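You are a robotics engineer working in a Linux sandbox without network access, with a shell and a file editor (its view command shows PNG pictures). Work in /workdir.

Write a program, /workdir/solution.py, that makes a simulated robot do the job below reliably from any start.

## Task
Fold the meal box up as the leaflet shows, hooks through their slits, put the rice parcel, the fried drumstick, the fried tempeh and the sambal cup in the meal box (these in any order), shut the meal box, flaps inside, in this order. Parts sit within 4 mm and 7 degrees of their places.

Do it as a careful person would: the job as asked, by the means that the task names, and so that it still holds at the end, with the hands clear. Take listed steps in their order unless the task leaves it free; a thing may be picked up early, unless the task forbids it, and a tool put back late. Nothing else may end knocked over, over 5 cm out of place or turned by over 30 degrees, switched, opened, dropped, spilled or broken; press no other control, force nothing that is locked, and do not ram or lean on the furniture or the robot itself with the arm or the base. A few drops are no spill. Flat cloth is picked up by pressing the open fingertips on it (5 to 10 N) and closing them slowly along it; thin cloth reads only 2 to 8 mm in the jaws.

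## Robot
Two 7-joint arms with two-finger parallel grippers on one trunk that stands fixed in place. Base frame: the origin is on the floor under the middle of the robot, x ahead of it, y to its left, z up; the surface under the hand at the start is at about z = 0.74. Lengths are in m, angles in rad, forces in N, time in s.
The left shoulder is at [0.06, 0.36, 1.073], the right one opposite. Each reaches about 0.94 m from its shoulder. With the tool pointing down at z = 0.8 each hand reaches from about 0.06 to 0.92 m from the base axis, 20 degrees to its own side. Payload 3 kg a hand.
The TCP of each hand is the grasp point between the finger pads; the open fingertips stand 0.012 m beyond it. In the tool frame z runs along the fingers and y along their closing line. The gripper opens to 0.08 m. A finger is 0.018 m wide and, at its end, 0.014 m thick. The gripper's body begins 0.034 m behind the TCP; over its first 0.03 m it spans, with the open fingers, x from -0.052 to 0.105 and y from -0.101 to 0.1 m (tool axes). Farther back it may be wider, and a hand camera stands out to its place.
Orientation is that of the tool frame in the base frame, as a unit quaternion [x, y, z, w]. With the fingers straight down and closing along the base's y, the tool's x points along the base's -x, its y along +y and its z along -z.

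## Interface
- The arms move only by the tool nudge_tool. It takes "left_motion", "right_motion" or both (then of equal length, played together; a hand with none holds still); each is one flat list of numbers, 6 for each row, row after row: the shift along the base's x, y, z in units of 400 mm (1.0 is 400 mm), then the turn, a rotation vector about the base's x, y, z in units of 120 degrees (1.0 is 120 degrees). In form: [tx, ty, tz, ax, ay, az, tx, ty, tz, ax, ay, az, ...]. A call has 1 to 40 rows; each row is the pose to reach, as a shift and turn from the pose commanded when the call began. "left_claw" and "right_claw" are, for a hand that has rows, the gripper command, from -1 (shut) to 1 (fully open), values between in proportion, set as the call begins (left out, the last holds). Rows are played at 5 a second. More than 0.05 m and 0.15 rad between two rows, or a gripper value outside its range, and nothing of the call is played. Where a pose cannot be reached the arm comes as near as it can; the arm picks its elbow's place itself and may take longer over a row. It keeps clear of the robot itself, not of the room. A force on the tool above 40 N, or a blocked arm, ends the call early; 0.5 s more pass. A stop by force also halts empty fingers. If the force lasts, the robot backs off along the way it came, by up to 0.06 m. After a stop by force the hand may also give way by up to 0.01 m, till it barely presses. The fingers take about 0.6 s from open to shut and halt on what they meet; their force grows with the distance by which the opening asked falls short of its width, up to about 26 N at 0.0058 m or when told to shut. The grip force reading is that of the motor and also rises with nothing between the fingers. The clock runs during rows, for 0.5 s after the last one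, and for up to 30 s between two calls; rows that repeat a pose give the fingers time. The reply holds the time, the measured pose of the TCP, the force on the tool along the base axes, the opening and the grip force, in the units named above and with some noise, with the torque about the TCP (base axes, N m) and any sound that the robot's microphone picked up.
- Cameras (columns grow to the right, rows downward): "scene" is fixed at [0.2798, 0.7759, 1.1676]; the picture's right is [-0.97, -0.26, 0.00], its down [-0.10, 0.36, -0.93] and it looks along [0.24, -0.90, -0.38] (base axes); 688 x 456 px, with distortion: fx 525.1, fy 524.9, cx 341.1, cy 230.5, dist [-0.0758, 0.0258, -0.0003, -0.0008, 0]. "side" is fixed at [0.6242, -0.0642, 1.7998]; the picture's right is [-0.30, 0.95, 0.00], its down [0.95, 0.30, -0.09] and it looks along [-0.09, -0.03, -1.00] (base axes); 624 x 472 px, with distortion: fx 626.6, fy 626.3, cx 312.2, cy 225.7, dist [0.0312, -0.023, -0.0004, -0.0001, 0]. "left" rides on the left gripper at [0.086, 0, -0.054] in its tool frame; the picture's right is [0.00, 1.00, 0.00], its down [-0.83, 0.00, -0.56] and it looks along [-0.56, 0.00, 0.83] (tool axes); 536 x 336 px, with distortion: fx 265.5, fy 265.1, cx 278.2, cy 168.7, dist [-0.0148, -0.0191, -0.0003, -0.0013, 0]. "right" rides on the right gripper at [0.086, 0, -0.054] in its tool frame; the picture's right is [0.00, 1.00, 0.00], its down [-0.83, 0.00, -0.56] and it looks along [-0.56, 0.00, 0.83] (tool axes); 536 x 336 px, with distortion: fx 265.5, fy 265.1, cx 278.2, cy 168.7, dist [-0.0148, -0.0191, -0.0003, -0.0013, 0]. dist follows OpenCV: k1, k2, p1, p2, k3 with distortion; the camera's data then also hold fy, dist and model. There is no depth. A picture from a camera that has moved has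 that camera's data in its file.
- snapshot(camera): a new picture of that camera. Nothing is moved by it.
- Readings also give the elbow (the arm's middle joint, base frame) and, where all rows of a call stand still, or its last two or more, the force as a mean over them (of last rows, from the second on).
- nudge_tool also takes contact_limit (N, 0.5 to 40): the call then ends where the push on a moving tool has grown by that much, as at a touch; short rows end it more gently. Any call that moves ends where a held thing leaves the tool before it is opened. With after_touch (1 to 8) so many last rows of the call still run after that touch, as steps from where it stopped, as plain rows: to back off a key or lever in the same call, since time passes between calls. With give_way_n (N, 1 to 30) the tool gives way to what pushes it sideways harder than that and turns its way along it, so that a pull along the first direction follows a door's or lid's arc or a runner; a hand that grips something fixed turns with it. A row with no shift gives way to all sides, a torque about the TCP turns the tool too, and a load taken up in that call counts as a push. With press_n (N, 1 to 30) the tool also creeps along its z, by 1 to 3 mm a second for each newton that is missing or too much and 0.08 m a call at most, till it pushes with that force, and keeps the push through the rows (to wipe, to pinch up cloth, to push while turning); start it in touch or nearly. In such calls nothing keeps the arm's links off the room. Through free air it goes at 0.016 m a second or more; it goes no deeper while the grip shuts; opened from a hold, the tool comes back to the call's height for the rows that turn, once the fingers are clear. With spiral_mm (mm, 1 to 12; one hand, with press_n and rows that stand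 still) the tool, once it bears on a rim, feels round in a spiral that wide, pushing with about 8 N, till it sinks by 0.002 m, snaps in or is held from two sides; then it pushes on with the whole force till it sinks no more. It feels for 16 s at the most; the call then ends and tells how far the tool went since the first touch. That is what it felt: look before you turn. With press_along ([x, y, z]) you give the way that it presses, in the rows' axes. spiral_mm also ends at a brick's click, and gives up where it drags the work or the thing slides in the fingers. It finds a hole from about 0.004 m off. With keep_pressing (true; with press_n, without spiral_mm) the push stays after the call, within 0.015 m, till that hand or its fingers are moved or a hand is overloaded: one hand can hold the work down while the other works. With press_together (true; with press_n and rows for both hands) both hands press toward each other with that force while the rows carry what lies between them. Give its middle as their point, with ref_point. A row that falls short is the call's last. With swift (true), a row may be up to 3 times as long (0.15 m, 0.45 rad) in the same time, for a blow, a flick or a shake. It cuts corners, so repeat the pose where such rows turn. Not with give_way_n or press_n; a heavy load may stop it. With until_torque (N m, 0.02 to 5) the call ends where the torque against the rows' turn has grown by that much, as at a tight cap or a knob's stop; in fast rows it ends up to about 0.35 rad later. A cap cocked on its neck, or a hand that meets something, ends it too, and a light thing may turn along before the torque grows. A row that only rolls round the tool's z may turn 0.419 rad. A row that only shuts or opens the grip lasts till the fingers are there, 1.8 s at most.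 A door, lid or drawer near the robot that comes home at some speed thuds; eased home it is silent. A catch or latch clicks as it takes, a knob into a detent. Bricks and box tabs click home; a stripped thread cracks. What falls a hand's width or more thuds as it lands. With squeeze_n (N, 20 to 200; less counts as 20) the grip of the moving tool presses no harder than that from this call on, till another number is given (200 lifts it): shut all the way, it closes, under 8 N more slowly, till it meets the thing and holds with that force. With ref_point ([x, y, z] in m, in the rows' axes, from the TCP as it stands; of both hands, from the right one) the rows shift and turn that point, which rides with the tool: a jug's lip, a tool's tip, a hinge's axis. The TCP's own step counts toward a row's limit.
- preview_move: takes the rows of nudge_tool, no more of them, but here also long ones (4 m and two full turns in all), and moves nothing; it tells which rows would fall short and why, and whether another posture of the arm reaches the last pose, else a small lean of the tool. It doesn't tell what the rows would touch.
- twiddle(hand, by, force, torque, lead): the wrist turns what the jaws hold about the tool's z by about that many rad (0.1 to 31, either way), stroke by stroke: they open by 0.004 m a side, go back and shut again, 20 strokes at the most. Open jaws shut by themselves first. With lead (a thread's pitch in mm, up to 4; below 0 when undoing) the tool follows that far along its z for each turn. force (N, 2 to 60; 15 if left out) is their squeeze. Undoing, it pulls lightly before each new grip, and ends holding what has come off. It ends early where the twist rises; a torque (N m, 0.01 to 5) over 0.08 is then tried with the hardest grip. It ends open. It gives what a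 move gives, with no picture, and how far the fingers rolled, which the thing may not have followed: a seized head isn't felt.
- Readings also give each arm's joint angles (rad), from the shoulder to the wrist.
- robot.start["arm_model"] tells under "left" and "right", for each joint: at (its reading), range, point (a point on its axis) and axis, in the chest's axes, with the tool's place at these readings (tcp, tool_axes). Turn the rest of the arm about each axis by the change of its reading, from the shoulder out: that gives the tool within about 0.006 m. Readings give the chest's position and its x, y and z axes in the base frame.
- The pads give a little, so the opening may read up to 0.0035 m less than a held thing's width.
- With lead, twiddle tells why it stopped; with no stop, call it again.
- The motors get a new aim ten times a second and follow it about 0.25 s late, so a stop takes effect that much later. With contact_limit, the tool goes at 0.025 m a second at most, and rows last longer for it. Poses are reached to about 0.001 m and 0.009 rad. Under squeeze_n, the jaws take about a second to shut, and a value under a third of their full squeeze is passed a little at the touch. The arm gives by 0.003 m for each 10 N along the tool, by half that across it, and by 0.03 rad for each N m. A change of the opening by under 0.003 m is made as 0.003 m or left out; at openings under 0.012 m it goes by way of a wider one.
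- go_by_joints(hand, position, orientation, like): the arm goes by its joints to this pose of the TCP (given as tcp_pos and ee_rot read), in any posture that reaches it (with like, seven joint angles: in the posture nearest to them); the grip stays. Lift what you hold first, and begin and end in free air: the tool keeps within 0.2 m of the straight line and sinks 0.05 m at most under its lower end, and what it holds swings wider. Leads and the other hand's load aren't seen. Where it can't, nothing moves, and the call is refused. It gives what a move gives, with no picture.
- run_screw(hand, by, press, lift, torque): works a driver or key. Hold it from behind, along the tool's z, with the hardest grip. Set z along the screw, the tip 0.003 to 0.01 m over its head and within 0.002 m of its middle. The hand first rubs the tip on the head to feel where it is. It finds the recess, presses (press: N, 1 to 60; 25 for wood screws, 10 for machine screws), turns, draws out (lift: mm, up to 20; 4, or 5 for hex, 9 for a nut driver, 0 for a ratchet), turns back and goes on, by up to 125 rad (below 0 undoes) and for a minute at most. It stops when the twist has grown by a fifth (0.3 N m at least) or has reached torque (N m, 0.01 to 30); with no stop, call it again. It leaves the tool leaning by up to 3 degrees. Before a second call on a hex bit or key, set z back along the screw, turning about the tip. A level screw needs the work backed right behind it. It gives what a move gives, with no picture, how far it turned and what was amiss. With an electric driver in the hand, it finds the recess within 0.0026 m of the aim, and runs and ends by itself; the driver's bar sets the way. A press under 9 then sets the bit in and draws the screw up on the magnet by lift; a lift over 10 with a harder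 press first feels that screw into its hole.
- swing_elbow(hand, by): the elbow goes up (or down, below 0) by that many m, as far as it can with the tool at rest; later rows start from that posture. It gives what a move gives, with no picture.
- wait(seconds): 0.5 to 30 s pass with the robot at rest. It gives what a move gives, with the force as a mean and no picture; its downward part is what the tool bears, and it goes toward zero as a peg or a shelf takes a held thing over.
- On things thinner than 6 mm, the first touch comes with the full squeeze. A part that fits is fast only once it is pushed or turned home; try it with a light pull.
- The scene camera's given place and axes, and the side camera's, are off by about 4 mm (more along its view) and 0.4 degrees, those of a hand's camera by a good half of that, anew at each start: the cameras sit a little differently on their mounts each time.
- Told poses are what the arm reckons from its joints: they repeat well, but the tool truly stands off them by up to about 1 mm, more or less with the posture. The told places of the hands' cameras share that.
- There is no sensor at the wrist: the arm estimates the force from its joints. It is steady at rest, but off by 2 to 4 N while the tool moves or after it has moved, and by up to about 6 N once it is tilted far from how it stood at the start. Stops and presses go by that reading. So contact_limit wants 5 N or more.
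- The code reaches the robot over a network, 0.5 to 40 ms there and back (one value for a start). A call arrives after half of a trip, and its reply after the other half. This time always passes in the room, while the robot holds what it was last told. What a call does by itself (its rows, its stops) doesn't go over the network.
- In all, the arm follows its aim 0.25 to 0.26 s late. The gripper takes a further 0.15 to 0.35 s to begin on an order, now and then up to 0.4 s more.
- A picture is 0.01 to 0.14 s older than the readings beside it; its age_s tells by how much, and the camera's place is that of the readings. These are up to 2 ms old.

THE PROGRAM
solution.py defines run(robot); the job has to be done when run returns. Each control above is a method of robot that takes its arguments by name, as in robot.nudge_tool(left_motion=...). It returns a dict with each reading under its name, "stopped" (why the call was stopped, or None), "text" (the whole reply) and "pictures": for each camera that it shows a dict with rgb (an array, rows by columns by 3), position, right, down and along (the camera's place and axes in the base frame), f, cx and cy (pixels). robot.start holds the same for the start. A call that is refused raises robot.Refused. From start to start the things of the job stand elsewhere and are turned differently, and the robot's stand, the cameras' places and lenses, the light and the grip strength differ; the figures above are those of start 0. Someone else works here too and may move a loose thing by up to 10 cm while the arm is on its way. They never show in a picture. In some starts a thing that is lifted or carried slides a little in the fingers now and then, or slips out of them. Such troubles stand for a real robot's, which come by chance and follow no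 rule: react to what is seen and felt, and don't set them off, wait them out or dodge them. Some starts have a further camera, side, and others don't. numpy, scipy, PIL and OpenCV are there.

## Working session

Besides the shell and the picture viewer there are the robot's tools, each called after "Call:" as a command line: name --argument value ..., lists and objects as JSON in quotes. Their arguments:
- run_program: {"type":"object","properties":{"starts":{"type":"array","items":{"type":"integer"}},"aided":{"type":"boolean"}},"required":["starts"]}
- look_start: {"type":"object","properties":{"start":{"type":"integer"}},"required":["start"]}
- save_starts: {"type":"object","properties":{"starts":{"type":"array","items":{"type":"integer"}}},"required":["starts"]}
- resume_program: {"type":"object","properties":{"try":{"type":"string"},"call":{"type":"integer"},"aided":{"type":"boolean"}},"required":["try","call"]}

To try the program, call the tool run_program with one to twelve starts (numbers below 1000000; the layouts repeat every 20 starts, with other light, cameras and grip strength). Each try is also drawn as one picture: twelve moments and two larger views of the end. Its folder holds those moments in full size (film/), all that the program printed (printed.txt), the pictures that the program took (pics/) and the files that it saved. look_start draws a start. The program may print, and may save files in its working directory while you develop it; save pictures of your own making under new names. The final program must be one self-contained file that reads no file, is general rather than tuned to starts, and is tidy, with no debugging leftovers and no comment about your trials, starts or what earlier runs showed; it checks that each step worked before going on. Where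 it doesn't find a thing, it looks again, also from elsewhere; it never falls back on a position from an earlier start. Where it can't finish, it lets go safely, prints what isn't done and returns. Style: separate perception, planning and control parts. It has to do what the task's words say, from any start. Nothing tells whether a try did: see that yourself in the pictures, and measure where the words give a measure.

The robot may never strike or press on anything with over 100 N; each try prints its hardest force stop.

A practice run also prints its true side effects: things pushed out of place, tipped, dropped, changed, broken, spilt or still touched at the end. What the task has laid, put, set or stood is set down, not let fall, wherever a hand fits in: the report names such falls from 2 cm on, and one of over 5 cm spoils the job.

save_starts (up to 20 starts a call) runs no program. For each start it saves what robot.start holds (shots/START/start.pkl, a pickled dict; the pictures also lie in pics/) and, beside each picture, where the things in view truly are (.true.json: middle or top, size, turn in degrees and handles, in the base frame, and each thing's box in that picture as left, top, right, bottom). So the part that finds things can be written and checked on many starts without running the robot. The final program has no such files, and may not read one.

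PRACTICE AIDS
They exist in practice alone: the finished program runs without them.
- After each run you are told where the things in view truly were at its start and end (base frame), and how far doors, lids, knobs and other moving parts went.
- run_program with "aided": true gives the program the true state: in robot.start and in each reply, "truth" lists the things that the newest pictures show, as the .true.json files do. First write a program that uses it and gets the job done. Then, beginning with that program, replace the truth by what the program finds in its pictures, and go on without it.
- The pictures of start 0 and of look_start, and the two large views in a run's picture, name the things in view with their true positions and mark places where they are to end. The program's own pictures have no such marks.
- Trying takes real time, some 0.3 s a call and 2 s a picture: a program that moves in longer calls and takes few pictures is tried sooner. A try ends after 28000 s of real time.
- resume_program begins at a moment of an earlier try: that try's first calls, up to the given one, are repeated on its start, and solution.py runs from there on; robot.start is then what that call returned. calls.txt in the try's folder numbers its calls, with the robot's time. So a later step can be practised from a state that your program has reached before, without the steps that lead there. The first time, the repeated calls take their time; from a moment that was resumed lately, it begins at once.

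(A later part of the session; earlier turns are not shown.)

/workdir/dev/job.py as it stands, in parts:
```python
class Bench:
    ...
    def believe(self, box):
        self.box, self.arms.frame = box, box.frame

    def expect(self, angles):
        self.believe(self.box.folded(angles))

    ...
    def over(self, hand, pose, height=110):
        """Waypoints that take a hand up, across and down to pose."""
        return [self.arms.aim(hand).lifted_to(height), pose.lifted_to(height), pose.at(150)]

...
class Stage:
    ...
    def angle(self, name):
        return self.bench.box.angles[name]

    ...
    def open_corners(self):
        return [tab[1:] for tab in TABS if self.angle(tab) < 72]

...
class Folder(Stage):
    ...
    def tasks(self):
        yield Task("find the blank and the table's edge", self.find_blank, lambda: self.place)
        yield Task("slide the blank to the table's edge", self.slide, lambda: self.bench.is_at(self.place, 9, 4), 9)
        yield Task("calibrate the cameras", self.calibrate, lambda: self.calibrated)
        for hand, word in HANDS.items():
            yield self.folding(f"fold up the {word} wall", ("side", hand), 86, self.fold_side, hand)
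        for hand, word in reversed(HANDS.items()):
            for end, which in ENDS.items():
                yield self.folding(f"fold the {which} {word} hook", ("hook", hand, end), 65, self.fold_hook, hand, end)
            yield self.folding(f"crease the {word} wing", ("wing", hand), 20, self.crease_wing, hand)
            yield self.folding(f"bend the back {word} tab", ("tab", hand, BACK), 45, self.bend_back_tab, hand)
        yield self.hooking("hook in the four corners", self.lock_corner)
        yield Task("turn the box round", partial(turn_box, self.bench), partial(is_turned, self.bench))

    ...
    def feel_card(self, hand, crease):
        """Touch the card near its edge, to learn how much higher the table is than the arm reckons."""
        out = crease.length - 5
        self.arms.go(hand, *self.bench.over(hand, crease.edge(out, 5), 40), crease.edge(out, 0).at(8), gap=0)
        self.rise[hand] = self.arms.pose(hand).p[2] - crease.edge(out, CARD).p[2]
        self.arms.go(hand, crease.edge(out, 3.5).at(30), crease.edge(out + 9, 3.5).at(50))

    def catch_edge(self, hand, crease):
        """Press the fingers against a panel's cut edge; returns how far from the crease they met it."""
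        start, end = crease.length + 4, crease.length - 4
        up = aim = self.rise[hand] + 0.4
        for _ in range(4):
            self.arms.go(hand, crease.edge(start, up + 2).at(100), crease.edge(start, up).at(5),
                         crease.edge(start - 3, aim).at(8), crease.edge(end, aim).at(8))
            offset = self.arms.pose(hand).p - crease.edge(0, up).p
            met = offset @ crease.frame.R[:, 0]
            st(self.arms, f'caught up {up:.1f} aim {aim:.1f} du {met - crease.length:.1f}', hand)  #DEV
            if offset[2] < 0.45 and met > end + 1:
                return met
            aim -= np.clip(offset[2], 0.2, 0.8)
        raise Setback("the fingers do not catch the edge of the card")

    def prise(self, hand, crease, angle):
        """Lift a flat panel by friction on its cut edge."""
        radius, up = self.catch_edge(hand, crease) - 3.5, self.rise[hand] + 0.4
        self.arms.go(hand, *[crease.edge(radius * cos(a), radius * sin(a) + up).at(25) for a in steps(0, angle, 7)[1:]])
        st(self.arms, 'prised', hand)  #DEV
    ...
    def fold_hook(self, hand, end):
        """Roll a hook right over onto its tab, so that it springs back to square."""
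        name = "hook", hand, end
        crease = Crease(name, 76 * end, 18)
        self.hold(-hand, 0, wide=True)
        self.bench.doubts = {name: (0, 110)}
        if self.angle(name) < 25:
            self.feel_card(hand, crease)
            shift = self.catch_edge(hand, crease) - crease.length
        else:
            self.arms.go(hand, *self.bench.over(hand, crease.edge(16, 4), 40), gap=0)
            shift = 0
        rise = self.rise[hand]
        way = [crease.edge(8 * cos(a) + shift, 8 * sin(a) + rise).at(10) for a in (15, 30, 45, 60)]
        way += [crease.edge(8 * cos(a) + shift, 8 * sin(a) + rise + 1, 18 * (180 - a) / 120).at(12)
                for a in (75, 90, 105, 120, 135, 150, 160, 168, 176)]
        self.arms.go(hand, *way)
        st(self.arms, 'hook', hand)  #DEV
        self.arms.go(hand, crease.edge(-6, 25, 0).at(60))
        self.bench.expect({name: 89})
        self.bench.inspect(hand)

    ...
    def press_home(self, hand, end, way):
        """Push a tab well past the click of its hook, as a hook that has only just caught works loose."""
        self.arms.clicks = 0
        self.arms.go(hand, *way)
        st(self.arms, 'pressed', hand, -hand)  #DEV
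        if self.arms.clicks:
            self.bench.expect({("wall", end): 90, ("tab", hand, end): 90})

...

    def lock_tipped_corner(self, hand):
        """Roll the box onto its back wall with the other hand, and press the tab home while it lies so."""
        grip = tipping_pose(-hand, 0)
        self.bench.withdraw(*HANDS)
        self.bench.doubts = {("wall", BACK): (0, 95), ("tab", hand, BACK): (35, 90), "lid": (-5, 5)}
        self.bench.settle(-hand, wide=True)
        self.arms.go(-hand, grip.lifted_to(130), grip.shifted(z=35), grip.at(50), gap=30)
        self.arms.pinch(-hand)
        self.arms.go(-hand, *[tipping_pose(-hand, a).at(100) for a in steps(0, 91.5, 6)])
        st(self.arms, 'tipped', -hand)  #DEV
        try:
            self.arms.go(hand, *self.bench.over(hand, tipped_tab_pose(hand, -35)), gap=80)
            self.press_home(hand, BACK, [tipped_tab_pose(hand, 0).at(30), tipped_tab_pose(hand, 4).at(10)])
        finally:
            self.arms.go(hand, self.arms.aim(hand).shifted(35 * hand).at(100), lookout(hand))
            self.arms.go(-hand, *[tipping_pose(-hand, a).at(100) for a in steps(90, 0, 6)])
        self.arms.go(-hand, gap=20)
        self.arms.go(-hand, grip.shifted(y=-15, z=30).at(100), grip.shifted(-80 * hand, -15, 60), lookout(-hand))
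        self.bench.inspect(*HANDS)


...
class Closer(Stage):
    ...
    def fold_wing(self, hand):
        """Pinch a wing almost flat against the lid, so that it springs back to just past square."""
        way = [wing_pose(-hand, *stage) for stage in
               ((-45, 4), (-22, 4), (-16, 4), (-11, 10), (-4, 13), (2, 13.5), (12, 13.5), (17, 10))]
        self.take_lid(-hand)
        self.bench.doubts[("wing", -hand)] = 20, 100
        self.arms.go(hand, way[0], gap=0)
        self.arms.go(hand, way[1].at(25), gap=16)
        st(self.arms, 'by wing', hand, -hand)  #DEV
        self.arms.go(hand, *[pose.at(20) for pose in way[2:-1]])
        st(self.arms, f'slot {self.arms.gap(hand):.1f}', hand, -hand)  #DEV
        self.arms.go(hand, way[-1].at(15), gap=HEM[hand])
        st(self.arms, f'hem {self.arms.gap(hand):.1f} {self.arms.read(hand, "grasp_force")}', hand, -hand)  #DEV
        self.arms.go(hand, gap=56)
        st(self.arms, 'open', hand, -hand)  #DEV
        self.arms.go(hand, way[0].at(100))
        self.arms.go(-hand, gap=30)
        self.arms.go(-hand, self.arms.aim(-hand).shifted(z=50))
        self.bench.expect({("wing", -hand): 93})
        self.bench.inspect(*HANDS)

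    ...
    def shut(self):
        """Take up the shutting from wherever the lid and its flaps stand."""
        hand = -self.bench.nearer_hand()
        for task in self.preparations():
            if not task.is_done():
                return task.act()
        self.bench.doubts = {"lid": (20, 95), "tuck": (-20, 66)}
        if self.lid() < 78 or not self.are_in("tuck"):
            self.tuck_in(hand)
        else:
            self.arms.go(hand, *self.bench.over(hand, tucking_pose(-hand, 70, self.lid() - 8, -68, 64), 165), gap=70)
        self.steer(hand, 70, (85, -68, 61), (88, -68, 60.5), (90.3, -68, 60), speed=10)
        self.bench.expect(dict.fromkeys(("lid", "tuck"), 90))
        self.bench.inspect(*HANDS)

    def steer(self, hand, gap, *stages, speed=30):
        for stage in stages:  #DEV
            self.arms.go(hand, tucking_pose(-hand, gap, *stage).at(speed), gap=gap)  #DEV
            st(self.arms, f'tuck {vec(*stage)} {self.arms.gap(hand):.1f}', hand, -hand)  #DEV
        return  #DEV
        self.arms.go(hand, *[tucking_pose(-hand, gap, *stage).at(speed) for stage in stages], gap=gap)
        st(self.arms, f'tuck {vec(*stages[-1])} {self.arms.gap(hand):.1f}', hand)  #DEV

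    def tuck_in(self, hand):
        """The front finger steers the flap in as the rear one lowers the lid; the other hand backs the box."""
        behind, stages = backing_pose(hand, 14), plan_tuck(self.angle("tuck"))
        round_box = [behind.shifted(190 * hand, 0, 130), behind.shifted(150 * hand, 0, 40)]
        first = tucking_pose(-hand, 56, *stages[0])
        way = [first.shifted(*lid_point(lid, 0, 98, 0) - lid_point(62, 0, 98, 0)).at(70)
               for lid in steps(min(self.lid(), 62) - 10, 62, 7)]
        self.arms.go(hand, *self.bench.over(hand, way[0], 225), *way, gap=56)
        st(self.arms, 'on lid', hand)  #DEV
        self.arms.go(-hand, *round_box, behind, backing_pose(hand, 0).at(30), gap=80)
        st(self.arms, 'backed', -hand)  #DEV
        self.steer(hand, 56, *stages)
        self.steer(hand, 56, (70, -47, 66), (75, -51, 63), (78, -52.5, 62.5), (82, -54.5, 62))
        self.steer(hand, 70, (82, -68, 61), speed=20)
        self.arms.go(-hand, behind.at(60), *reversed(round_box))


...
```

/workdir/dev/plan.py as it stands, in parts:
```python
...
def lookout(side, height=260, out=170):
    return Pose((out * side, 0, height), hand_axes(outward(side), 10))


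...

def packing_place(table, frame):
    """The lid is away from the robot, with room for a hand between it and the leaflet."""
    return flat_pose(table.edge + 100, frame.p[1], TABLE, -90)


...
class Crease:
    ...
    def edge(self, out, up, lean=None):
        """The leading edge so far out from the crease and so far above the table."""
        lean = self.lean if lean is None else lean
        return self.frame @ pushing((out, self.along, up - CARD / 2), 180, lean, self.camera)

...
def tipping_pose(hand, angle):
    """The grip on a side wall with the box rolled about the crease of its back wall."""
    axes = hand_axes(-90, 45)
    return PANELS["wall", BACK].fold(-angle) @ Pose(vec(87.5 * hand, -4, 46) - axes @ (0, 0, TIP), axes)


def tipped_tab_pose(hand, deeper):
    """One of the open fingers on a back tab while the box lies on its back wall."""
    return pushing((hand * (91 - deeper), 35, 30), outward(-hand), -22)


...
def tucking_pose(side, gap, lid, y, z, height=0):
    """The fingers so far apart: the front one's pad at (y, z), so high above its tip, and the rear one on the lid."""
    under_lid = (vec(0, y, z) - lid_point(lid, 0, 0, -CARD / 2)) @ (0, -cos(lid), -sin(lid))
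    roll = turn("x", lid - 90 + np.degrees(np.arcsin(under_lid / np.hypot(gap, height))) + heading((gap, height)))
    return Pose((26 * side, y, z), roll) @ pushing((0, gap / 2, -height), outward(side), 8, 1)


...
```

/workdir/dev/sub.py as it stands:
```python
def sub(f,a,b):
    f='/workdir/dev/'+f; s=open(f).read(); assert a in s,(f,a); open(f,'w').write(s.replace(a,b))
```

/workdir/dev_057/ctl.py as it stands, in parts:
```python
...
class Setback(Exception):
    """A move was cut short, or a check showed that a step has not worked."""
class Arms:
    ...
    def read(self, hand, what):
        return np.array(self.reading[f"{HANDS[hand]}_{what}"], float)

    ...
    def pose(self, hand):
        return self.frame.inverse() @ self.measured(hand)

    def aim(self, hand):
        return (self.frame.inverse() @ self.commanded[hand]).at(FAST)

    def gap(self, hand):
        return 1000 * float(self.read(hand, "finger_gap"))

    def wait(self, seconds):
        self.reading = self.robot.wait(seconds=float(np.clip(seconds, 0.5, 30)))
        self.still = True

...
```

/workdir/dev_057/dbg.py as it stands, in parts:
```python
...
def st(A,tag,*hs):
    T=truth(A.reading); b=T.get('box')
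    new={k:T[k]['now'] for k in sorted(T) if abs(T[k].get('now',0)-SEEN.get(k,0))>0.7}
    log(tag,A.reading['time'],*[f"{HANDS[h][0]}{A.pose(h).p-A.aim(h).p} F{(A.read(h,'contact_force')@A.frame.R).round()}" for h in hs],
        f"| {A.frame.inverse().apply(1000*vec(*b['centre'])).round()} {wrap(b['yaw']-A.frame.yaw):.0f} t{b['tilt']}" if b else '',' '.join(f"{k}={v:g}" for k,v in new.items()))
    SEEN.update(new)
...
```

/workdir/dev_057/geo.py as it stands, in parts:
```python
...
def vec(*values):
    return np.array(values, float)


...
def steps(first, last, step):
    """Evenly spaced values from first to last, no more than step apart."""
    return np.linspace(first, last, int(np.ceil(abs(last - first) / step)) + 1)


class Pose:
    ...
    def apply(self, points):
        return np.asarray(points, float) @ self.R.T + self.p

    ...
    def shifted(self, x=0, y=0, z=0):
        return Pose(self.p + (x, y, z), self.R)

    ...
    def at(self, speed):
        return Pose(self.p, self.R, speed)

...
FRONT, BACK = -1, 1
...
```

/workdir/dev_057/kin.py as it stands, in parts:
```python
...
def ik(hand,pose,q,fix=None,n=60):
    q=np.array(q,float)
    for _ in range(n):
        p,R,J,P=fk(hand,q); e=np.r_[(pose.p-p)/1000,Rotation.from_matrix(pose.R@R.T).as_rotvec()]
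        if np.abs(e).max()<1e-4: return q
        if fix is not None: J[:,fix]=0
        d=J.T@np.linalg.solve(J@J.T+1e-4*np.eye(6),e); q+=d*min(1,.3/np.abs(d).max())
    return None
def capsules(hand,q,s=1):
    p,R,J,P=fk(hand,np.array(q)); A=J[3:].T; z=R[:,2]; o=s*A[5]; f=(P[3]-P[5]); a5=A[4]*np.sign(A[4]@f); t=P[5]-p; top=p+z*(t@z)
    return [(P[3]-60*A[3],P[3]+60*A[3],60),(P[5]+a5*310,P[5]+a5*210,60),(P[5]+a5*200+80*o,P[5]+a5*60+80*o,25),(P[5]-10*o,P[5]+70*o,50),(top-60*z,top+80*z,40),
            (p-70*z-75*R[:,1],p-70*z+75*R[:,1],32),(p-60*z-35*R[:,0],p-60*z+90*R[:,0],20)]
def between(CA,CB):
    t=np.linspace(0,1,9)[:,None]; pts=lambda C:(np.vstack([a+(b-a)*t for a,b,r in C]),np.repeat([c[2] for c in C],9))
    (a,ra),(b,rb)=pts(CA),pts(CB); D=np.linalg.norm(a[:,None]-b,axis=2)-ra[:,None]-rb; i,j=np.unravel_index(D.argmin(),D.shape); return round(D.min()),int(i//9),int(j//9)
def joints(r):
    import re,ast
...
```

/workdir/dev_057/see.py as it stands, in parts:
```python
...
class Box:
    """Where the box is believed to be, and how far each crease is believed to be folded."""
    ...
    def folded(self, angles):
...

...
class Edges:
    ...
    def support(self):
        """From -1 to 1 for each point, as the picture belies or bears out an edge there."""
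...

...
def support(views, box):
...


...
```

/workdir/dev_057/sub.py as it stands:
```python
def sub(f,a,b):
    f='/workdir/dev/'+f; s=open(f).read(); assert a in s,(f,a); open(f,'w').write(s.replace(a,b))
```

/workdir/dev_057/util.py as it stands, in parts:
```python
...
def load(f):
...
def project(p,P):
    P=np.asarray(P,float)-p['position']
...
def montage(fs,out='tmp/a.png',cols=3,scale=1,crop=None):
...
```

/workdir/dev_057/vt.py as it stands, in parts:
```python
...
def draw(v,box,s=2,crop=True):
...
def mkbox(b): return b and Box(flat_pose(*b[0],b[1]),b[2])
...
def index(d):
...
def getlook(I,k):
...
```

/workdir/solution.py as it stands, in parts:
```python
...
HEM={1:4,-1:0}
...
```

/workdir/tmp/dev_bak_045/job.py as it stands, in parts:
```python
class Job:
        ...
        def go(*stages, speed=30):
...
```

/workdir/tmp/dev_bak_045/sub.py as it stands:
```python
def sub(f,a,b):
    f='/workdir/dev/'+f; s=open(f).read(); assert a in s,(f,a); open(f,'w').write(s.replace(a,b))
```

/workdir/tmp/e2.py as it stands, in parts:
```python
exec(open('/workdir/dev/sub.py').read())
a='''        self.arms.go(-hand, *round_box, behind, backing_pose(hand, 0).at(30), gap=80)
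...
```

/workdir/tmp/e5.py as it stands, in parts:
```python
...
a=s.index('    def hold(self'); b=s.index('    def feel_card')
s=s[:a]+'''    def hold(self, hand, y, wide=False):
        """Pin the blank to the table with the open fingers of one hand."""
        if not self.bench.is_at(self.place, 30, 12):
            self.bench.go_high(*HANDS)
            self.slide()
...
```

```bash
cd /workdir && cat > tmp/h1.py <<'E'
exec(open('/workdir/dev/vt.py').read())
ims=[]
for run,k in (('057_start124',23),('057_start124',22),('057_start127',None),('057_start135',None)):
    I=index('/workdir/runs/'+run)
    for kk in ([k] if k else [q for q in I if q>0 and I[q][0]['scans'] and ('hook',-1,1) in I[q][0]['scans']]):
        V,B,T,S=getlook(I,kk); F=mkbox(I[kk][0]['box']); name=list(S)[0]; v=V[0]
        print(run,kk,name,T.angles[name],[round(float(support(V,F.folded({name:a}))-support(V,F.folded({name:89}))),1) for a in (0,12,24,37,49,61,73,86,98)])
        c=v.project(F.frame.apply((130*name[1],76*name[2],0))).astype(int)
        for bx in (None,F.folded({name:0})):
            im=draw(v,bx,4,False) if bx else cv2.resize(np.clip(v.rgb,0,255).astype('u1'),None,fx=4,fy=4,interpolation=cv2.INTER_CUBIC)
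            ims.append(im[4*(c[1]-25):4*(c[1]+25),4*(c[0]-30):4*(c[0]+30)])
montage(ims,'/workdir/tmp/a.png',cols=4)
E
python3 tmp/h1.py
```

```text
057_start124 23 ('hook', -1, 1) 1.0 [13.7, 12.6, 9.0, 9.4, 11.0, 14.0, 4.2, 0.3, -0.6]
057_start124 22 ('hook', -1, -1) 89.5 [-9.4, -7.3, -6.0, -5.0, -8.0, -3.5, 1.7, -0.0, -1.7]
057_start127 23 ('hook', -1, 1) 89.5 [-6.5, -5.1, -5.3, -5.4, -9.0, -4.2, 1.1, -0.1, -0.9]
057_start135 23 ('hook', -1, 1) 0.5 [15.5, 14.8, 11.2, 8.0, 8.6, 11.5, 6.2, 0.6, -0.8]
057_start135 24 ('hook', -1, 1) 88.9 [-8.7, -8.4, -9.3, -10.2, -8.5, -3.8, -0.1, -0.2, 0.3]
```

View /workdir/tmp/a.png

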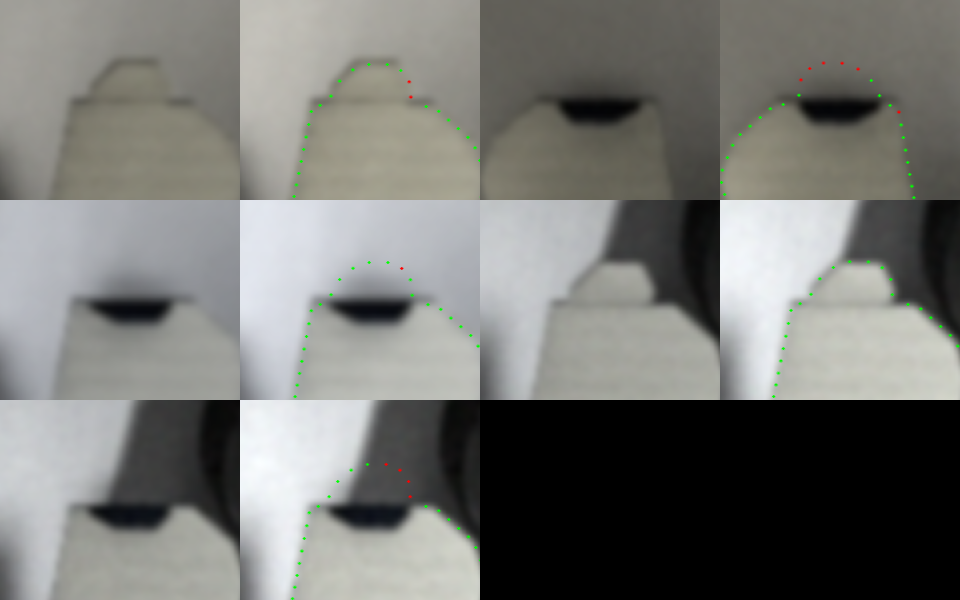

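```bash
cd /workdir && cat > tmp/e3.py <<'E'
exec(open('/workdir/dev/sub.py').read())
sub('job.py','''        self.bench.doubts = {name: (0, 110)}
        if self.angle(name) < 25:
            self.feel_card(hand, crease)
            shift = self.catch_edge(hand, crease) - crease.length
        else:
            self.arms.go(hand, *self.bench.over(hand, crease.edge(16, 4), 40), gap=0)
            shift = 0
''','''        self.bench.doubts = {name: (0, 50)}
        if self.angle(name) < 25:
            self.feel_card(hand, crease)
        else:
            self.arms.go(hand, *self.bench.over(hand, crease.edge(16, 4), 40), gap=0)
        shift = (self.catch_edge(hand, crease) or crease.length) - crease.length
''')
sub('job.py','''        raise Setback("the fingers do not catch the edge of the card")

    def prise(self, hand, crease, angle):
        """Lift a flat panel by friction on its cut edge."""
        radius, up = self.catch_edge(hand, crease) - 3.5, self.rise[hand] + 0.4
''','''        return None

    def prise(self, hand, crease, angle):
        """Lift a flat panel by friction on its cut edge."""
        met = self.catch_edge(hand, crease)
        if not met:
            raise Setback("the fingers do not catch the edge of the card")
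        radius, up = met - 3.5, self.rise[hand] + 0.4
''')
sub('job.py','returns how far from the crease they met it.','returns how far from the crease they met it, if they did.')
sub('job.py','''        st(self.arms, 'hook', hand)  #DEV
''','''        st(self.arms, 'hook', hand)  #DEV
        self.arms.wait(1)
''')
sub('job.py','("hook", hand, end), 65,','("hook", hand, end), 70,')
sub('job.py','self.bench.expect({name: 89})','self.bench.expect({name: 90})')
sub('job.py','gap=HEM[hand])','gap=0)\n        self.arms.wait(1.3)')
sub('job.py','"tuck": (-20, 66)','"tuck": (-20, 45)')
E
python3 tmp/e3.py
for n in 121 135 127; do echo "#### $n"; grep '^goal' runs/057_start$n/log.txt; sed -n '/^== 13 /,/^== 14/p' runs/057_start$n/log.txt | cut -c1-190 | head -42; done
```

```text
#### 121
goal 344 [469.  -5. 740.]
== 13 hook in the four corners 342.4
LOOK35 349.4 l [475.2 -10.1] 89.4 a0.79 err[-0.1 -0.2] -0.2 
caught up 0.7 aim 0.7 du -1.5 358.2 l[ 0.7 -2.5  0.4] F[ 1. -6.  2.] | [0. 0. 1.] 1 t0 FRH=87.8
prised 361.1 l[ 0.1  0.3 -0.2] F[0. 1. 1.] | [1. 0. 1.] 1 t0 FW=12.2
SETBACK the wall slipped off the fingers
LOOK37 378.1 lr [474.4  -8.6] 90.0 a0.72 err[1.4 0.6] 0.0 LID=5/0 FRT=5/0 FW=15/12
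LOOK39 386.6 lr [475.1  -9.2] 89.7 a0.78 err[ 0.8 -0.1] -0.3 FRT=0/0 FW=12/12
== 13 hook in the four corners 386.6
LOOK40 394.1 l [475.1  -9.3] 89.6 a0.77 err[-0.3 -0.1] -0.4 
caught up 0.7 aim 0.7 du -2.7 403.8 l[-0.  -1.3  1.8] F[ 0. -4.  1.] | [0. 0. 1.] 0 t0 FW=10.6
caught up 0.7 aim -0.1 du -2.7 406.1 l[ 0.1 -1.3  0.7] F[ 1. -4.  1.] | [0. 0. 1.] 0 t0 
prised 409.0 l[-0.5  0.2 -0.3] F[ 1. -3.  1.] | [0. 0. 1.] 0 t0 FW=47.4
SETBACK the wall slipped off the fingers
LOOK42 425.7 lr [473.9  -7.3] 90.3 a0.70 err[1.7 1.1] 0.3 LID=5/0 FRT=1/0 FW=27/20
LOOK44 433.3 lr [474.7  -8.6] 90.0 a0.78 err[0.4 0.3] 0.0 FRT=-0/0 FW=20/20
== 13 hook in the four corners 433.3
LOOK45 440.1 l [474.8  -8.7] 89.9 a0.78 err[0.3 0.2] -0.1 
   !! heard: click
pressed 450.7 l[ 3.5 -0.4 -0.1] F[10. -6.  1.] r[ 0.3 -0.9  8.9] F[-1.  5. 24.] | [-0. -0.  1.] 0 t0 FRT=90.7 FW=90.5
off 452.0 | [-0. -0.  1.] 0 t0 
LOOK47 457.4 lr [475.1  -8.7] 90.1 a0.71 err[ 0.3 -0.1] 0.1 FRT=87/91 FW=89/90
== 13 hook in the four corners 457.4
LOOK48 465.3 r [475.4  -9. ] 90.1 a0.73 err[-0.  -0.4] 0.1 
   !! heard: click
pressed 473.1 r[-3.5 -0.4  0.6] F[-7.  0. -1.] l[-0.5 -0.5  8.8] F[ 4.  4. 26.] | [ 0. -1.  1.] -0 t0 BRT=61.1 FLT=90.7
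off 474.4 | [ 0. -1.  1.] -0 t0 
LOOK50 479.7 lr [475.8  -8.5] 90.2 a0.73 err[ 0.5 -0.8] 0.2 FRT=86/91 FW=88/90 FLT=86/91
== 13 hook in the four corners RETRY 479.7
pinched 1.40 488.6 l[-0.2  0.1  0.1] F[ 2. -0.  1.] | [-1.  1.  2.] -0 t1 
   !! stopped in row 17 (left hand): the force on the tool passed its limit at 44 N (the readings are from after the stop); the commanded pose is now the me
SETBACK a move was stopped in row 17 (left hand): the force on the tool passed its limit at 44 N (the readings are from after the stop); the commanded pose is now the measured one
LOOK52 509.3 lr
LOOK54 518.2 lr
LOOK56 529.4 lr
SETBACK the box is nowhere to be seen
LOOK58 542.2 lr
LOOK60 550.5 lr
LOOK62 559.9 lr
SETBACK the box is nowhere to be seen
LOOK64 573.0 lr
LOOK66 582.4 lr
LOOK68 592.7 lr
#### 135
goal 440 [ 510. -145.  740.]
== 13 hook in the four corners 347.2
LOOK34 355.4 l [ 512.3 -143.5] 91.3 a0.82 err[0.5 0.7] 0.2 
caught up 0.7 aim 0.7 du -1.5 364.4 l[ 0.9 -2.5  1.2] F[ 1. -9. -0.] | [ 0. -1.  1.] 1 t0 FRH=87.5 FW=0.8
caught up 0.7 aim -0.1 du -1.5 366.7 l[ 0.7 -2.5  0.7] F[ 1. -8.  1.] | [ 0. -1.  1.] 1 t0 
prised 369.6 l[ 0.6 -1.3  1.7] F[ 0. -7.  1.] | [1. 0. 1.] 1 t0 FW=44
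   !! heard: click
pressed 377.2 l[ 3.3 -0.9 -0.3] F[ 9. -3.  1.] r[ 0.2 -1.1  8.3] F[-3.  6. 27.] | [ 0. -1.  1.] -0 t0 FRT=90.7 FW=90.5
off 378.5 | [ 0. -1.  1.] 1 t0 
LOOK36 385.2 lr [ 513.4 -143.1] 91.6 a0.74 err[-0.1 -0.4] -0.2 FRT=86/91 FW=88/90
== 13 hook in the four corners 385.2
LOOK37 393.2 r [ 513.8 -144.3] 91.9 a0.71 err[-0.4 -0.8] 0.1 
   !! heard: click
pressed 401.0 r[-3.  -0.3  0. ] F[-9. -1. -1.] l[-1.1 -0.9  8.4] F[ 4.  4. 20.] | [ 0. -0.  1.] 0 t0 BRT=60.6 FLT=90.7
off 402.3 | [ 0. -0.  1.] 0 t0 
LOOK39 408.7 lr [ 513.9 -143.2] 91.8 a0.78 err[-0.3 -0.9] 0.0 FRT=85/91 FW=87/90 FLT=85/91
== 13 hook in the four corners 408.7
pinched 1.30 417.2 l[ 0.6 -0.1  0.6] F[ 1. -1. -0.] | [0. 1. 2.] 0 t1 BW=-1.8
tipped 421.2 l[-0.9  3.5  6.6] F[ 2.  4. 18.] | [-2. 68. 58.] -3 t83 BW=0.2 RW=92.3
pressed 425.6 r[-0.7 -0.3  0.2] F[-7.  0.  1.] l[ 1.4  3.  -1.5] F[1. 4. 2.] | [ 1. 69. 49.] -3 t82 
LOOK41 443.9 lr [ 511.  -144.5] 92.2 a0.79 err[-0.5 -1. ] -0.0 LID=-1/-2 BW=-1/-2 FRT=84/90 BLT=60/60 FLT=87/91
== 13 hook in the four corners 443.9
pinched 1.30 455.4 l[ 0.4 -0.3  0.3] F[-0. -2. -1.] | [1. 1. 2.] -0 t0 BW=-1.9 RW=90.6
tipped 459.3 l[-0.6  3.2  5.5] F[ 3.  4. 14.] | [-1. 68. 58.] -2 t86 BW=0.5 RW=92.7
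pressed 463.5 r[-1.9  0.1  0.2] F[-6.  1.  0.] l[-0.5  3.   5.6] F[ 4.  3. 14.] | [-1. 68. 58.] -2 t85 
LOOK43 480.1 lr [ 507.2 -145.5] 92.5 a0.78 err[-0.5 -0.2] 0.0 LID=-1/-2 BW=-2/-2 FRT=84/90 BLT=60/60 FLT=87/90
== 13 hook in the four corners RETRY 480.1
pinched 1.30 489.0 l[ 0.5 -0.   0. ] F[-1. -1. -1.] | [1. 1. 2.] -0 t1 BW=-2.1 RW=90.9
tipped 492.9 l[-0.6  1.7  4. ] F[ 3.  2. 13.] | [-1. 66. 58.] -2 t88 BW=0.6 RW=93.2
pressed 497.0 r[-1.8 -0.1 -0.1] F[-5.  1.  1.] l[-0.4  1.7  4. ] F[ 3.  1. 12.] | [-1. 66. 58.] -2 t88 BLT=59.9
LOOK45 512.4 lr [ 506.2 -146.5] 92.6 a0.79 err[-0.5 -1.2] -0.3 LID=-1/-2 BW=-2/-2 FRT=84/90 BLT=59/60 FLT=87/90
== 13 hook in the four corners RETRY 512.4
pinched 1.30 521.5 l[-0.2  0.   0.3] F[-1. -1.  1.] | [-0.  1.  2.] -1 t1 BW=-2.2 RW=90.7
tipped 525.5 l[-0.5  1.7  3.5] F[ 1.  1. 11.] | [-1. 65. 58.] -3 t88 BW=0.2 RW=93
pressed 529.5 r[-0.2 -0.2  0. ] F[-5. -1.  1.] l[ 0.7  0.5 -0.3] F[1. 0. 2.] | [ 0. 64. 53.] -3 t87 
   !! heard: thud, thud
LOOK47 547.8 lr
SETBACK the box is not to be seen
LOOK49 566.8 lr
LOOK51 576.6 lr
LOOK53 587.0 lr
SETBACK the box is nowhere to be seen
LOOK55 602.4 lr
#### 127
goal 344 [474.   0. 740.]
== 13 hook in the four corners 340.3
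LOOK33 347.4 l [476.9   2.5] 90.0 a0.84 err[1.5 0.1] -0.0 
caught up 0.7 aim 0.7 du -1.7 356.3 l[-0.4 -2.3  0.1] F[ 0. -7.  0.] | [-1. -0.  1.] 0 t0 FRH=88.3
prised 359.2 l[ 0.4 -2.3  2. ] F[ 1. -8.  3.] | [0. 1. 1.] 1 t0 FW=41
   !! heard: click
pressed 366.7 l[ 3.2 -1.4 -0.7] F[11. -2.  0.] r[ 1.  -0.7  8.8] F[-1.  3. 24.] | [-1. -0.  1.] 0 t0 FRT=90.7 FW=89.1
off 368.0 | [-1. -0.  1.] 0 t0 
LOOK35 374.8 lr [477.1   2.9] 90.2 a0.74 err[ 0.9 -0.1] -0.2 FRT=85/91 FW=87/89
== 13 hook in the four corners 374.8
LOOK36 383.7 r [476.8   2.6] 90.4 a0.71 err[0.6 0.2] -0.0 
   !! heard: click
pressed 391.5 r[-4.2 -1.1  0.6] F[-9. -3. -0.] l[ 0.3 -1.   9.1] F[ 6.  2. 23.] | [-1. -0.  1.] 1 t0 BRT=59.7 FLT=90.8
off 393.0 | [-1. -0.  1.] 1 t0 
LOOK38 398.4 lr [477.6   3. ] 90.4 a0.77 err[ 1.  -0.6] -0.2 FRT=86/91 FW=88/89 FLT=86/91
== 13 hook in the four corners 398.4
pinched 1.40 407.2 r[-0.4 -0.   0.2] F[1. 0. 1.] | [1. 1. 2.] 1 t1 LW=90.8
tipped 411.1 r[ 0.3 -0.1  1.1] F[-1. -1.  5.] | [ 1. 60. 60.] 1 t91 BW=90.5 LID=0.9
   !! heard: click
pressed 415.2 l[ 2.5 -0.8 -0.4] F[ 8. -1.  0.] r[-1.   0.5  1.1] F[-3.  1.  6.] | [-1. 60. 59.] 1 t91 BRT=90.7
LOOK40 430.7 lr [477.6   4.5] 90.5 a0.66 err[ 0.5 -0.6] -0.1 LID=-1/0 BW=91/90 BRT=89/91 FRT=87/90 FLT=88/90
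== 13 hook in the four corners 430.7
LOOK42 433.3 lr [477.7   4.7] 90.6 a0.65 err[ 0.7 -0.7] -0.0 BRT=88/91 FRT=87/90 FLT=88/90
   !! heard: click
squeeze 0 440.9 l[0.4 0.  0. ] F[ 1. -0.  1.] r[-0.2  0.3  0. ] F[1. 2. 2.] | [ 1. -0.  1.] 0 t0 BLT=88.4
squeeze 4 441.9 l[ 3.5 -0.9  0.1] F[ 9. -0.  1.] r[-3.7 -0.8  0. ] F[-7.  1.  0.] | [ 0. -1.  1.] 0 t0 BLT=90.7
off 443.2 | [1. 1. 1.] 0 t0 
LOOK44 446.2 lr [477.9   6.4] 91.0 a0.68 err[ 0.4 -0.9] -0.1 BRT=88/91 FRT=87/90 BLT=89/91 FLT=88/90
== 14 turn the box round 446.2
```

```bash
cd /workdir && awk '$1>484 && $1<497' runs/057_start121/joints.txt | cut -c1-110; grep -h "^tipped" runs/057*/log.txt runs/053*/log.txt | cut -c1-110; ls runs/057_start121/film | head -20; cat dev/kin.py | head -30; grep -n "49[0-9]\.[0-9] s" runs/057_start121/calls.txt
```

```text
487.2 [-0.042, 0.841, 0.569, 1.752, -0.056, 1.358, -2.588] [0.3439, 0.3271, 1.2321] [0.077, -0.089, 0.309, 2.5
488.6 [-0.042, 0.841, 0.569, 1.752, -0.056, 1.36, -2.587] [0.3429, 0.327, 1.2319] [0.077, -0.089, 0.309, 2.567
492.6 [0.661, 0.168, 0.171, 2.662, -1.977, 0.611, -0.426] [0.1562, 0.267, 1.371] [0.077, -0.089, 0.307, 2.567,
493.7 [0.656, 0.168, 0.173, 2.662, -1.981, 0.609, -0.426] [0.1561, 0.268, 1.371] [0.077, -0.089, 0.309, 2.567,
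495.8 [0.756, -0.496, 0.154, 2.876, -1.168, 0.546, -1.251] [-0.006, 0.4051, 1.39] [0.077, -0.089, 0.309, 2.567
496.9 [0.754, -0.492, 0.155, 2.875, -1.173, 0.548, -1.246] [-0.0049, 0.4039, 1.39] [0.077, -0.089, 0.309, 2.56
tipped 365.5 l[-0.1 -0.7  1.8] F[1. 0. 6.] | [-1. 59. 60.] -1 t91 BW=90.6 LID=1
tipped 369.8 r[-0.3  0.1  1.3] F[-0. -1.  6.] | [ 1. 60. 60.] 1 t91 BW=90.5
tipped 411.1 r[ 0.3 -0.1  1.1] F[-1. -1.  5.] | [ 1. 60. 60.] 1 t91 BW=90.5 LID=0.9
tipped 381.9 l[ 0.1 -0.3  2.3] F[-0. -3. 10.] | [-0. 60. 60.] -0 t91 BW=90.6
tipped 372.3 l[-0.7 -0.7  1.8] F[-0. -1.  6.] | [-1. 60. 60.] 0 t91 BW=90.6
tipped 395.6 l[-0.3 -0.6  0.8] F[-2. -1.  2.] | [-0. 60. 60.] -1 t91 BW=90.5
tipped 463.1 l[-0.4  0.   0.7] F[-0. -2.  4.] | [-1. 60. 60.] -1 t92 BW=90.5 LID=1 RW=90.5
tipped 454.4 l[ 0.4 -0.2  1.5] F[ 1. -0.  4.] | [-0. 59. 60.] 0 t91 BW=90.5 RW=90.2
tipped 421.2 l[-0.9  3.5  6.6] F[ 2.  4. 18.] | [-2. 68. 58.] -3 t83 BW=0.2 RW=92.3
tipped 459.3 l[-0.6  3.2  5.5] F[ 3.  4. 14.] | [-1. 68. 58.] -2 t86 BW=0.5 RW=92.7
tipped 492.9 l[-0.6  1.7  4. ] F[ 3.  2. 13.] | [-1. 66. 58.] -2 t88 BW=0.6 RW=93.2
tipped 525.5 l[-0.5  1.7  3.5] F[ 1.  1. 11.] | [-1. 65. 58.] -3 t88 BW=0.2 RW=93
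tipped 433.6 l[-0.5  0.4  1.6] F[-0. -3.  5.] | [-1. 61. 59.] -1 t91 BW=90.5 LID=0.8
tipped 374.3 r[0.3 0.2 1.2] F[-2. -0.  3.] | [ 1. 60. 60.] 0 t91 BW=90.5 LID=0.4
tipped 455.1 r[ 0.9 -0.1  0.9] F[-1. -2.  1.] | [ 3. 59. 59.] 0 t91 BW=90.5 LW=90.1
tipped 434.8 l[ 0.2 -0.1  1.6] F[ 3. -1.  8.] | [-1. 59. 60.] -0 t91 BW=90.5 LID=1.1 RW=90.5
00_0s.png
01_35s.png
02_60s.png
03_107s.png
04_137s.png
05_175s.png
06_219s.png
07_274s.png
08_340s.png
09_473s.png
10_590s.png
11_695s.png
import pickle,numpy as np
from scipy.spatial.transform import Rotation
AM=pickle.load(open('/workdir/shots/0/start.pkl','rb'))['arm_model']
def fk(hand,q):
    m=AM['left' if hand==1 else 'right']; R=np.eye(3); t=np.zeros(3); P=[];Ax=[]
    for p,a,d in zip(np.array(m['point']),np.array(m['axis']),q-np.array(m['at'])):
        P.append(R@p+t); Ax.append(R@a); r=Rotation.from_rotvec(a*d).as_matrix(); t=R@(p-r@p)+t; R=R@r
    tcp=R@m['tcp']+t; J=np.array([np.r_[np.cross(a,tcp-p),a] for p,a in zip(P,Ax)]).T
    return (tcp+(0,0,1.0731))*1000,R@np.array(m['tool_axes']).T,J,(np.array(P)+(0,0,1.0731))*1000
LIM=np.array(AM['left']['range'])
def ik(hand,pose,q,fix=None,n=60):
    q=np.array(q,float)
    for _ in range(n):
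        p,R,J,P=fk(hand,q); e=np.r_[(pose.p-p)/1000,Rotation.from_matrix(pose.R@R.T).as_rotvec()]
        if np.abs(e).max()<1e-4: return q
        if fix is not None: J[:,fix]=0
        d=J.T@np.linalg.solve(J@J.T+1e-4*np.eye(6),e); q+=d*min(1,.3/np.abs(d).max())
    return None
def capsules(hand,q,s=1):
    p,R,J,P=fk(hand,np.array(q)); A=J[3:].T; z=R[:,2]; o=s*A[5]; f=(P[3]-P[5]); a5=A[4]*np.sign(A[4]@f); t=P[5]-p; top=p+z*(t@z)
    return [(P[3]-60*A[3],P[3]+60*A[3],60),(P[5]+a5*310,P[5]+a5*210,60),(P[5]+a5*200+80*o,P[5]+a5*60+80*o,25),(P[5]-10*o,P[5]+70*o,50),(top-60*z,top+80*z,40),
            (p-70*z-75*R[:,1],p-70*z+75*R[:,1],32),(p-60*z-35*R[:,0],p-60*z+90*R[:,0],20)]
def between(CA,CB):
    t=np.linspace(0,1,9)[:,None]; pts=lambda C:(np.vstack([a+(b-a)*t for a,b,r in C]),np.repeat([c[2] for c in C],9))
    (a,ra),(b,rb)=pts(CA),pts(CB); D=np.linalg.norm(a[:,None]-b,axis=2)-ra[:,None]-rb; i,j=np.unravel_index(D.argmin(),D.shape); return round(D.min()),int(i//9),int(j//9)
def joints(r):
    import re,ast
    return [(float(l.split()[0]),[ast.literal_eval(x) for x in re.findall(r'\[.*?\]',l)]) for l in open(f'/workdir/runs/{r}/joints.txt')]
294:294 492.6 s nudge_tool
295:295 493.7 s nudge_tool
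296:296 495.8 s nudge_tool
297:297 496.9 s nudge_tool
298:298 498.4 s nudge_tool
```

```bash
cd /workdir && grep -A1 '^== 13' runs/053_start15/log.txt | head -2 | cut -c1-80; cat > tmp/e4.py <<'E'
exec(open('/workdir/dev/sub.py').read())
sub('job.py','''        self.arms.go(-hand, *[tipping_pose(-hand, a).at(100) for a in steps(0, 91.5, 6)])
        st(self.arms, 'tipped', -hand)  #DEV
        try:
            self.arms.go(hand, *self.bench.over(hand, tipped_tab_pose(hand, -35)), gap=80)
            self.press_home(hand, BACK, [tipped_tab_pose(hand, 0).at(30), tipped_tab_pose(hand, 4).at(10)])
        finally:
            self.arms.go(hand, self.arms.aim(hand).shifted(35 * hand).at(100), lookout(hand))
            self.arms.go(-hand, *[tipping_pose(-hand, a).at(100) for a in steps(90, 0, 6)])
''','''        self.bench.believe(Box(tipping_place(self.bench.table, self.bench.box.frame), self.bench.box.angles))
        for _ in range(3):
            if (hand, BACK) in self.open_corners():
                with suppress(Setback):
                    self.tip(-hand, 91)
                    st(self.arms, 'tipped', -hand)  #DEV
                    self.arms.go(hand, *self.bench.over(hand, tipped_tab_pose(hand, -35)), gap=80)
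                    self.press_home(hand, BACK, [tipped_tab_pose(hand, 0).at(30), tipped_tab_pose(hand, 4).at(10)])
                self.arms.go(hand, self.arms.aim(hand).shifted(35 * hand).at(100), lookout(hand))
        self.tip(-hand, 0)
''')
sub('job.py','''    def lock_tipped_corner(self, hand):''','''    def tip(self, hand, last):
        """Roll the gripped box on from where it is, and ease it down on the table."""
        first = min(range(92), key=lambda a: np.linalg.norm(tipping_pose(hand, a).R - self.arms.aim(hand).R))
        self.arms.go(hand, *[tipping_pose(hand, a).at(60 if abs(last - a) > 5 else 12) for a in steps(first, last, 5)])

    def lock_tipped_corner(self, hand):''')
sub('plan.py','''def packing_place''','''def tipping_place(table, frame):
    """Far enough from the table's edge for the back wall to bear on the table."""
    return frame.shifted(max(table.edge + 100 - frame.p[0], 0))


def packing_place''')
sub('job.py','''        for stage in stages:  #DEV
            self.arms.go(hand, tucking_pose(-hand, gap, *stage).at(speed), gap=gap)  #DEV
            st(self.arms, f'tuck {vec(*stage)} {self.arms.gap(hand):.1f}', hand, -hand)  #DEV
        return  #DEV
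''','')
sub('job.py','''        self.steer(hand, 56, (70, -47, 66), (75, -51, 63), (78, -52.5, 62.5), (82, -54.5, 62))
''','''        if np.linalg.norm(self.arms.pose(hand).p - self.arms.aim(hand).p) > 7:
            raise Setback("the tuck flap has jammed")
        self.steer(hand, 56, (70, -49.5, 66), (75, -53.5, 63), (78, -55, 62.5), (82, -57, 62))
''')
E
python3 tmp/e4.py; python3 dev/mk.py; python3 dev/fake.py 10 | tail -3; dev/K | grep -v "24 arms -[0-9]\.00" | grep -B1 '^ ' | cut -c1-160 | head -20; python3 - <<'E'
import json
L=json.load(open('/workdir/dev/layouts.json'))['15']
print({k:(v['centre'][:2] if isinstance(v,dict) else v) for k,v in L.items()})
E
```

```text
The meal box is folded, filled and shut.
calls 256 pics 99 time 595.9
L6 e340 at [ 460. -120.] slides 2 t680
    2 rlim -0.07 q4=2.99 t102
    6 rjump -0.45 q5 t188
    7 rjump -0.19 q5 t203; rlim -0.14 q4=3.05 t203
    8 rlim -0.03 q4=2.95 t219
    18 rlim -0.03 q4=2.94 t581
--
L11 e340 at [ 470. -140.] slides 2 t680
    1 relbow -13.80 [ -81. -134. 1262.] t71
    2 arms -7.00 (18, 4, 5) t78; rlim -0.03 q4=2.95 t105
    6 rjump -0.41 q5 t193
    7 rjump -0.10 q5 t208; rlim -0.14 q4=3.06 t208
    8 rlim -0.02 q4=2.93 t224
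    15 rjump -0.12 q5 t462
    18 rlim -0.03 q4=2.94 t581
--
L13 e390 at [ 515. -135.] slides 2 t666
    7 rlim -0.01 q4=2.92 t201
--
L15 e440 at [ 510. -160.] slides 2 t664
{'edge': 438, 'meal box': [0.553, -0.203], 'leaflet': None, 'pink tray': None, 'yellow tray': [0.714, 0.127], 'rice parcel': [0.658, -0.466], 'fried tempeh': [0.671, 0.078], 'fried drumstick': [0.722, 0.155], 'sambal cup': [0.748, -0.497]}
```

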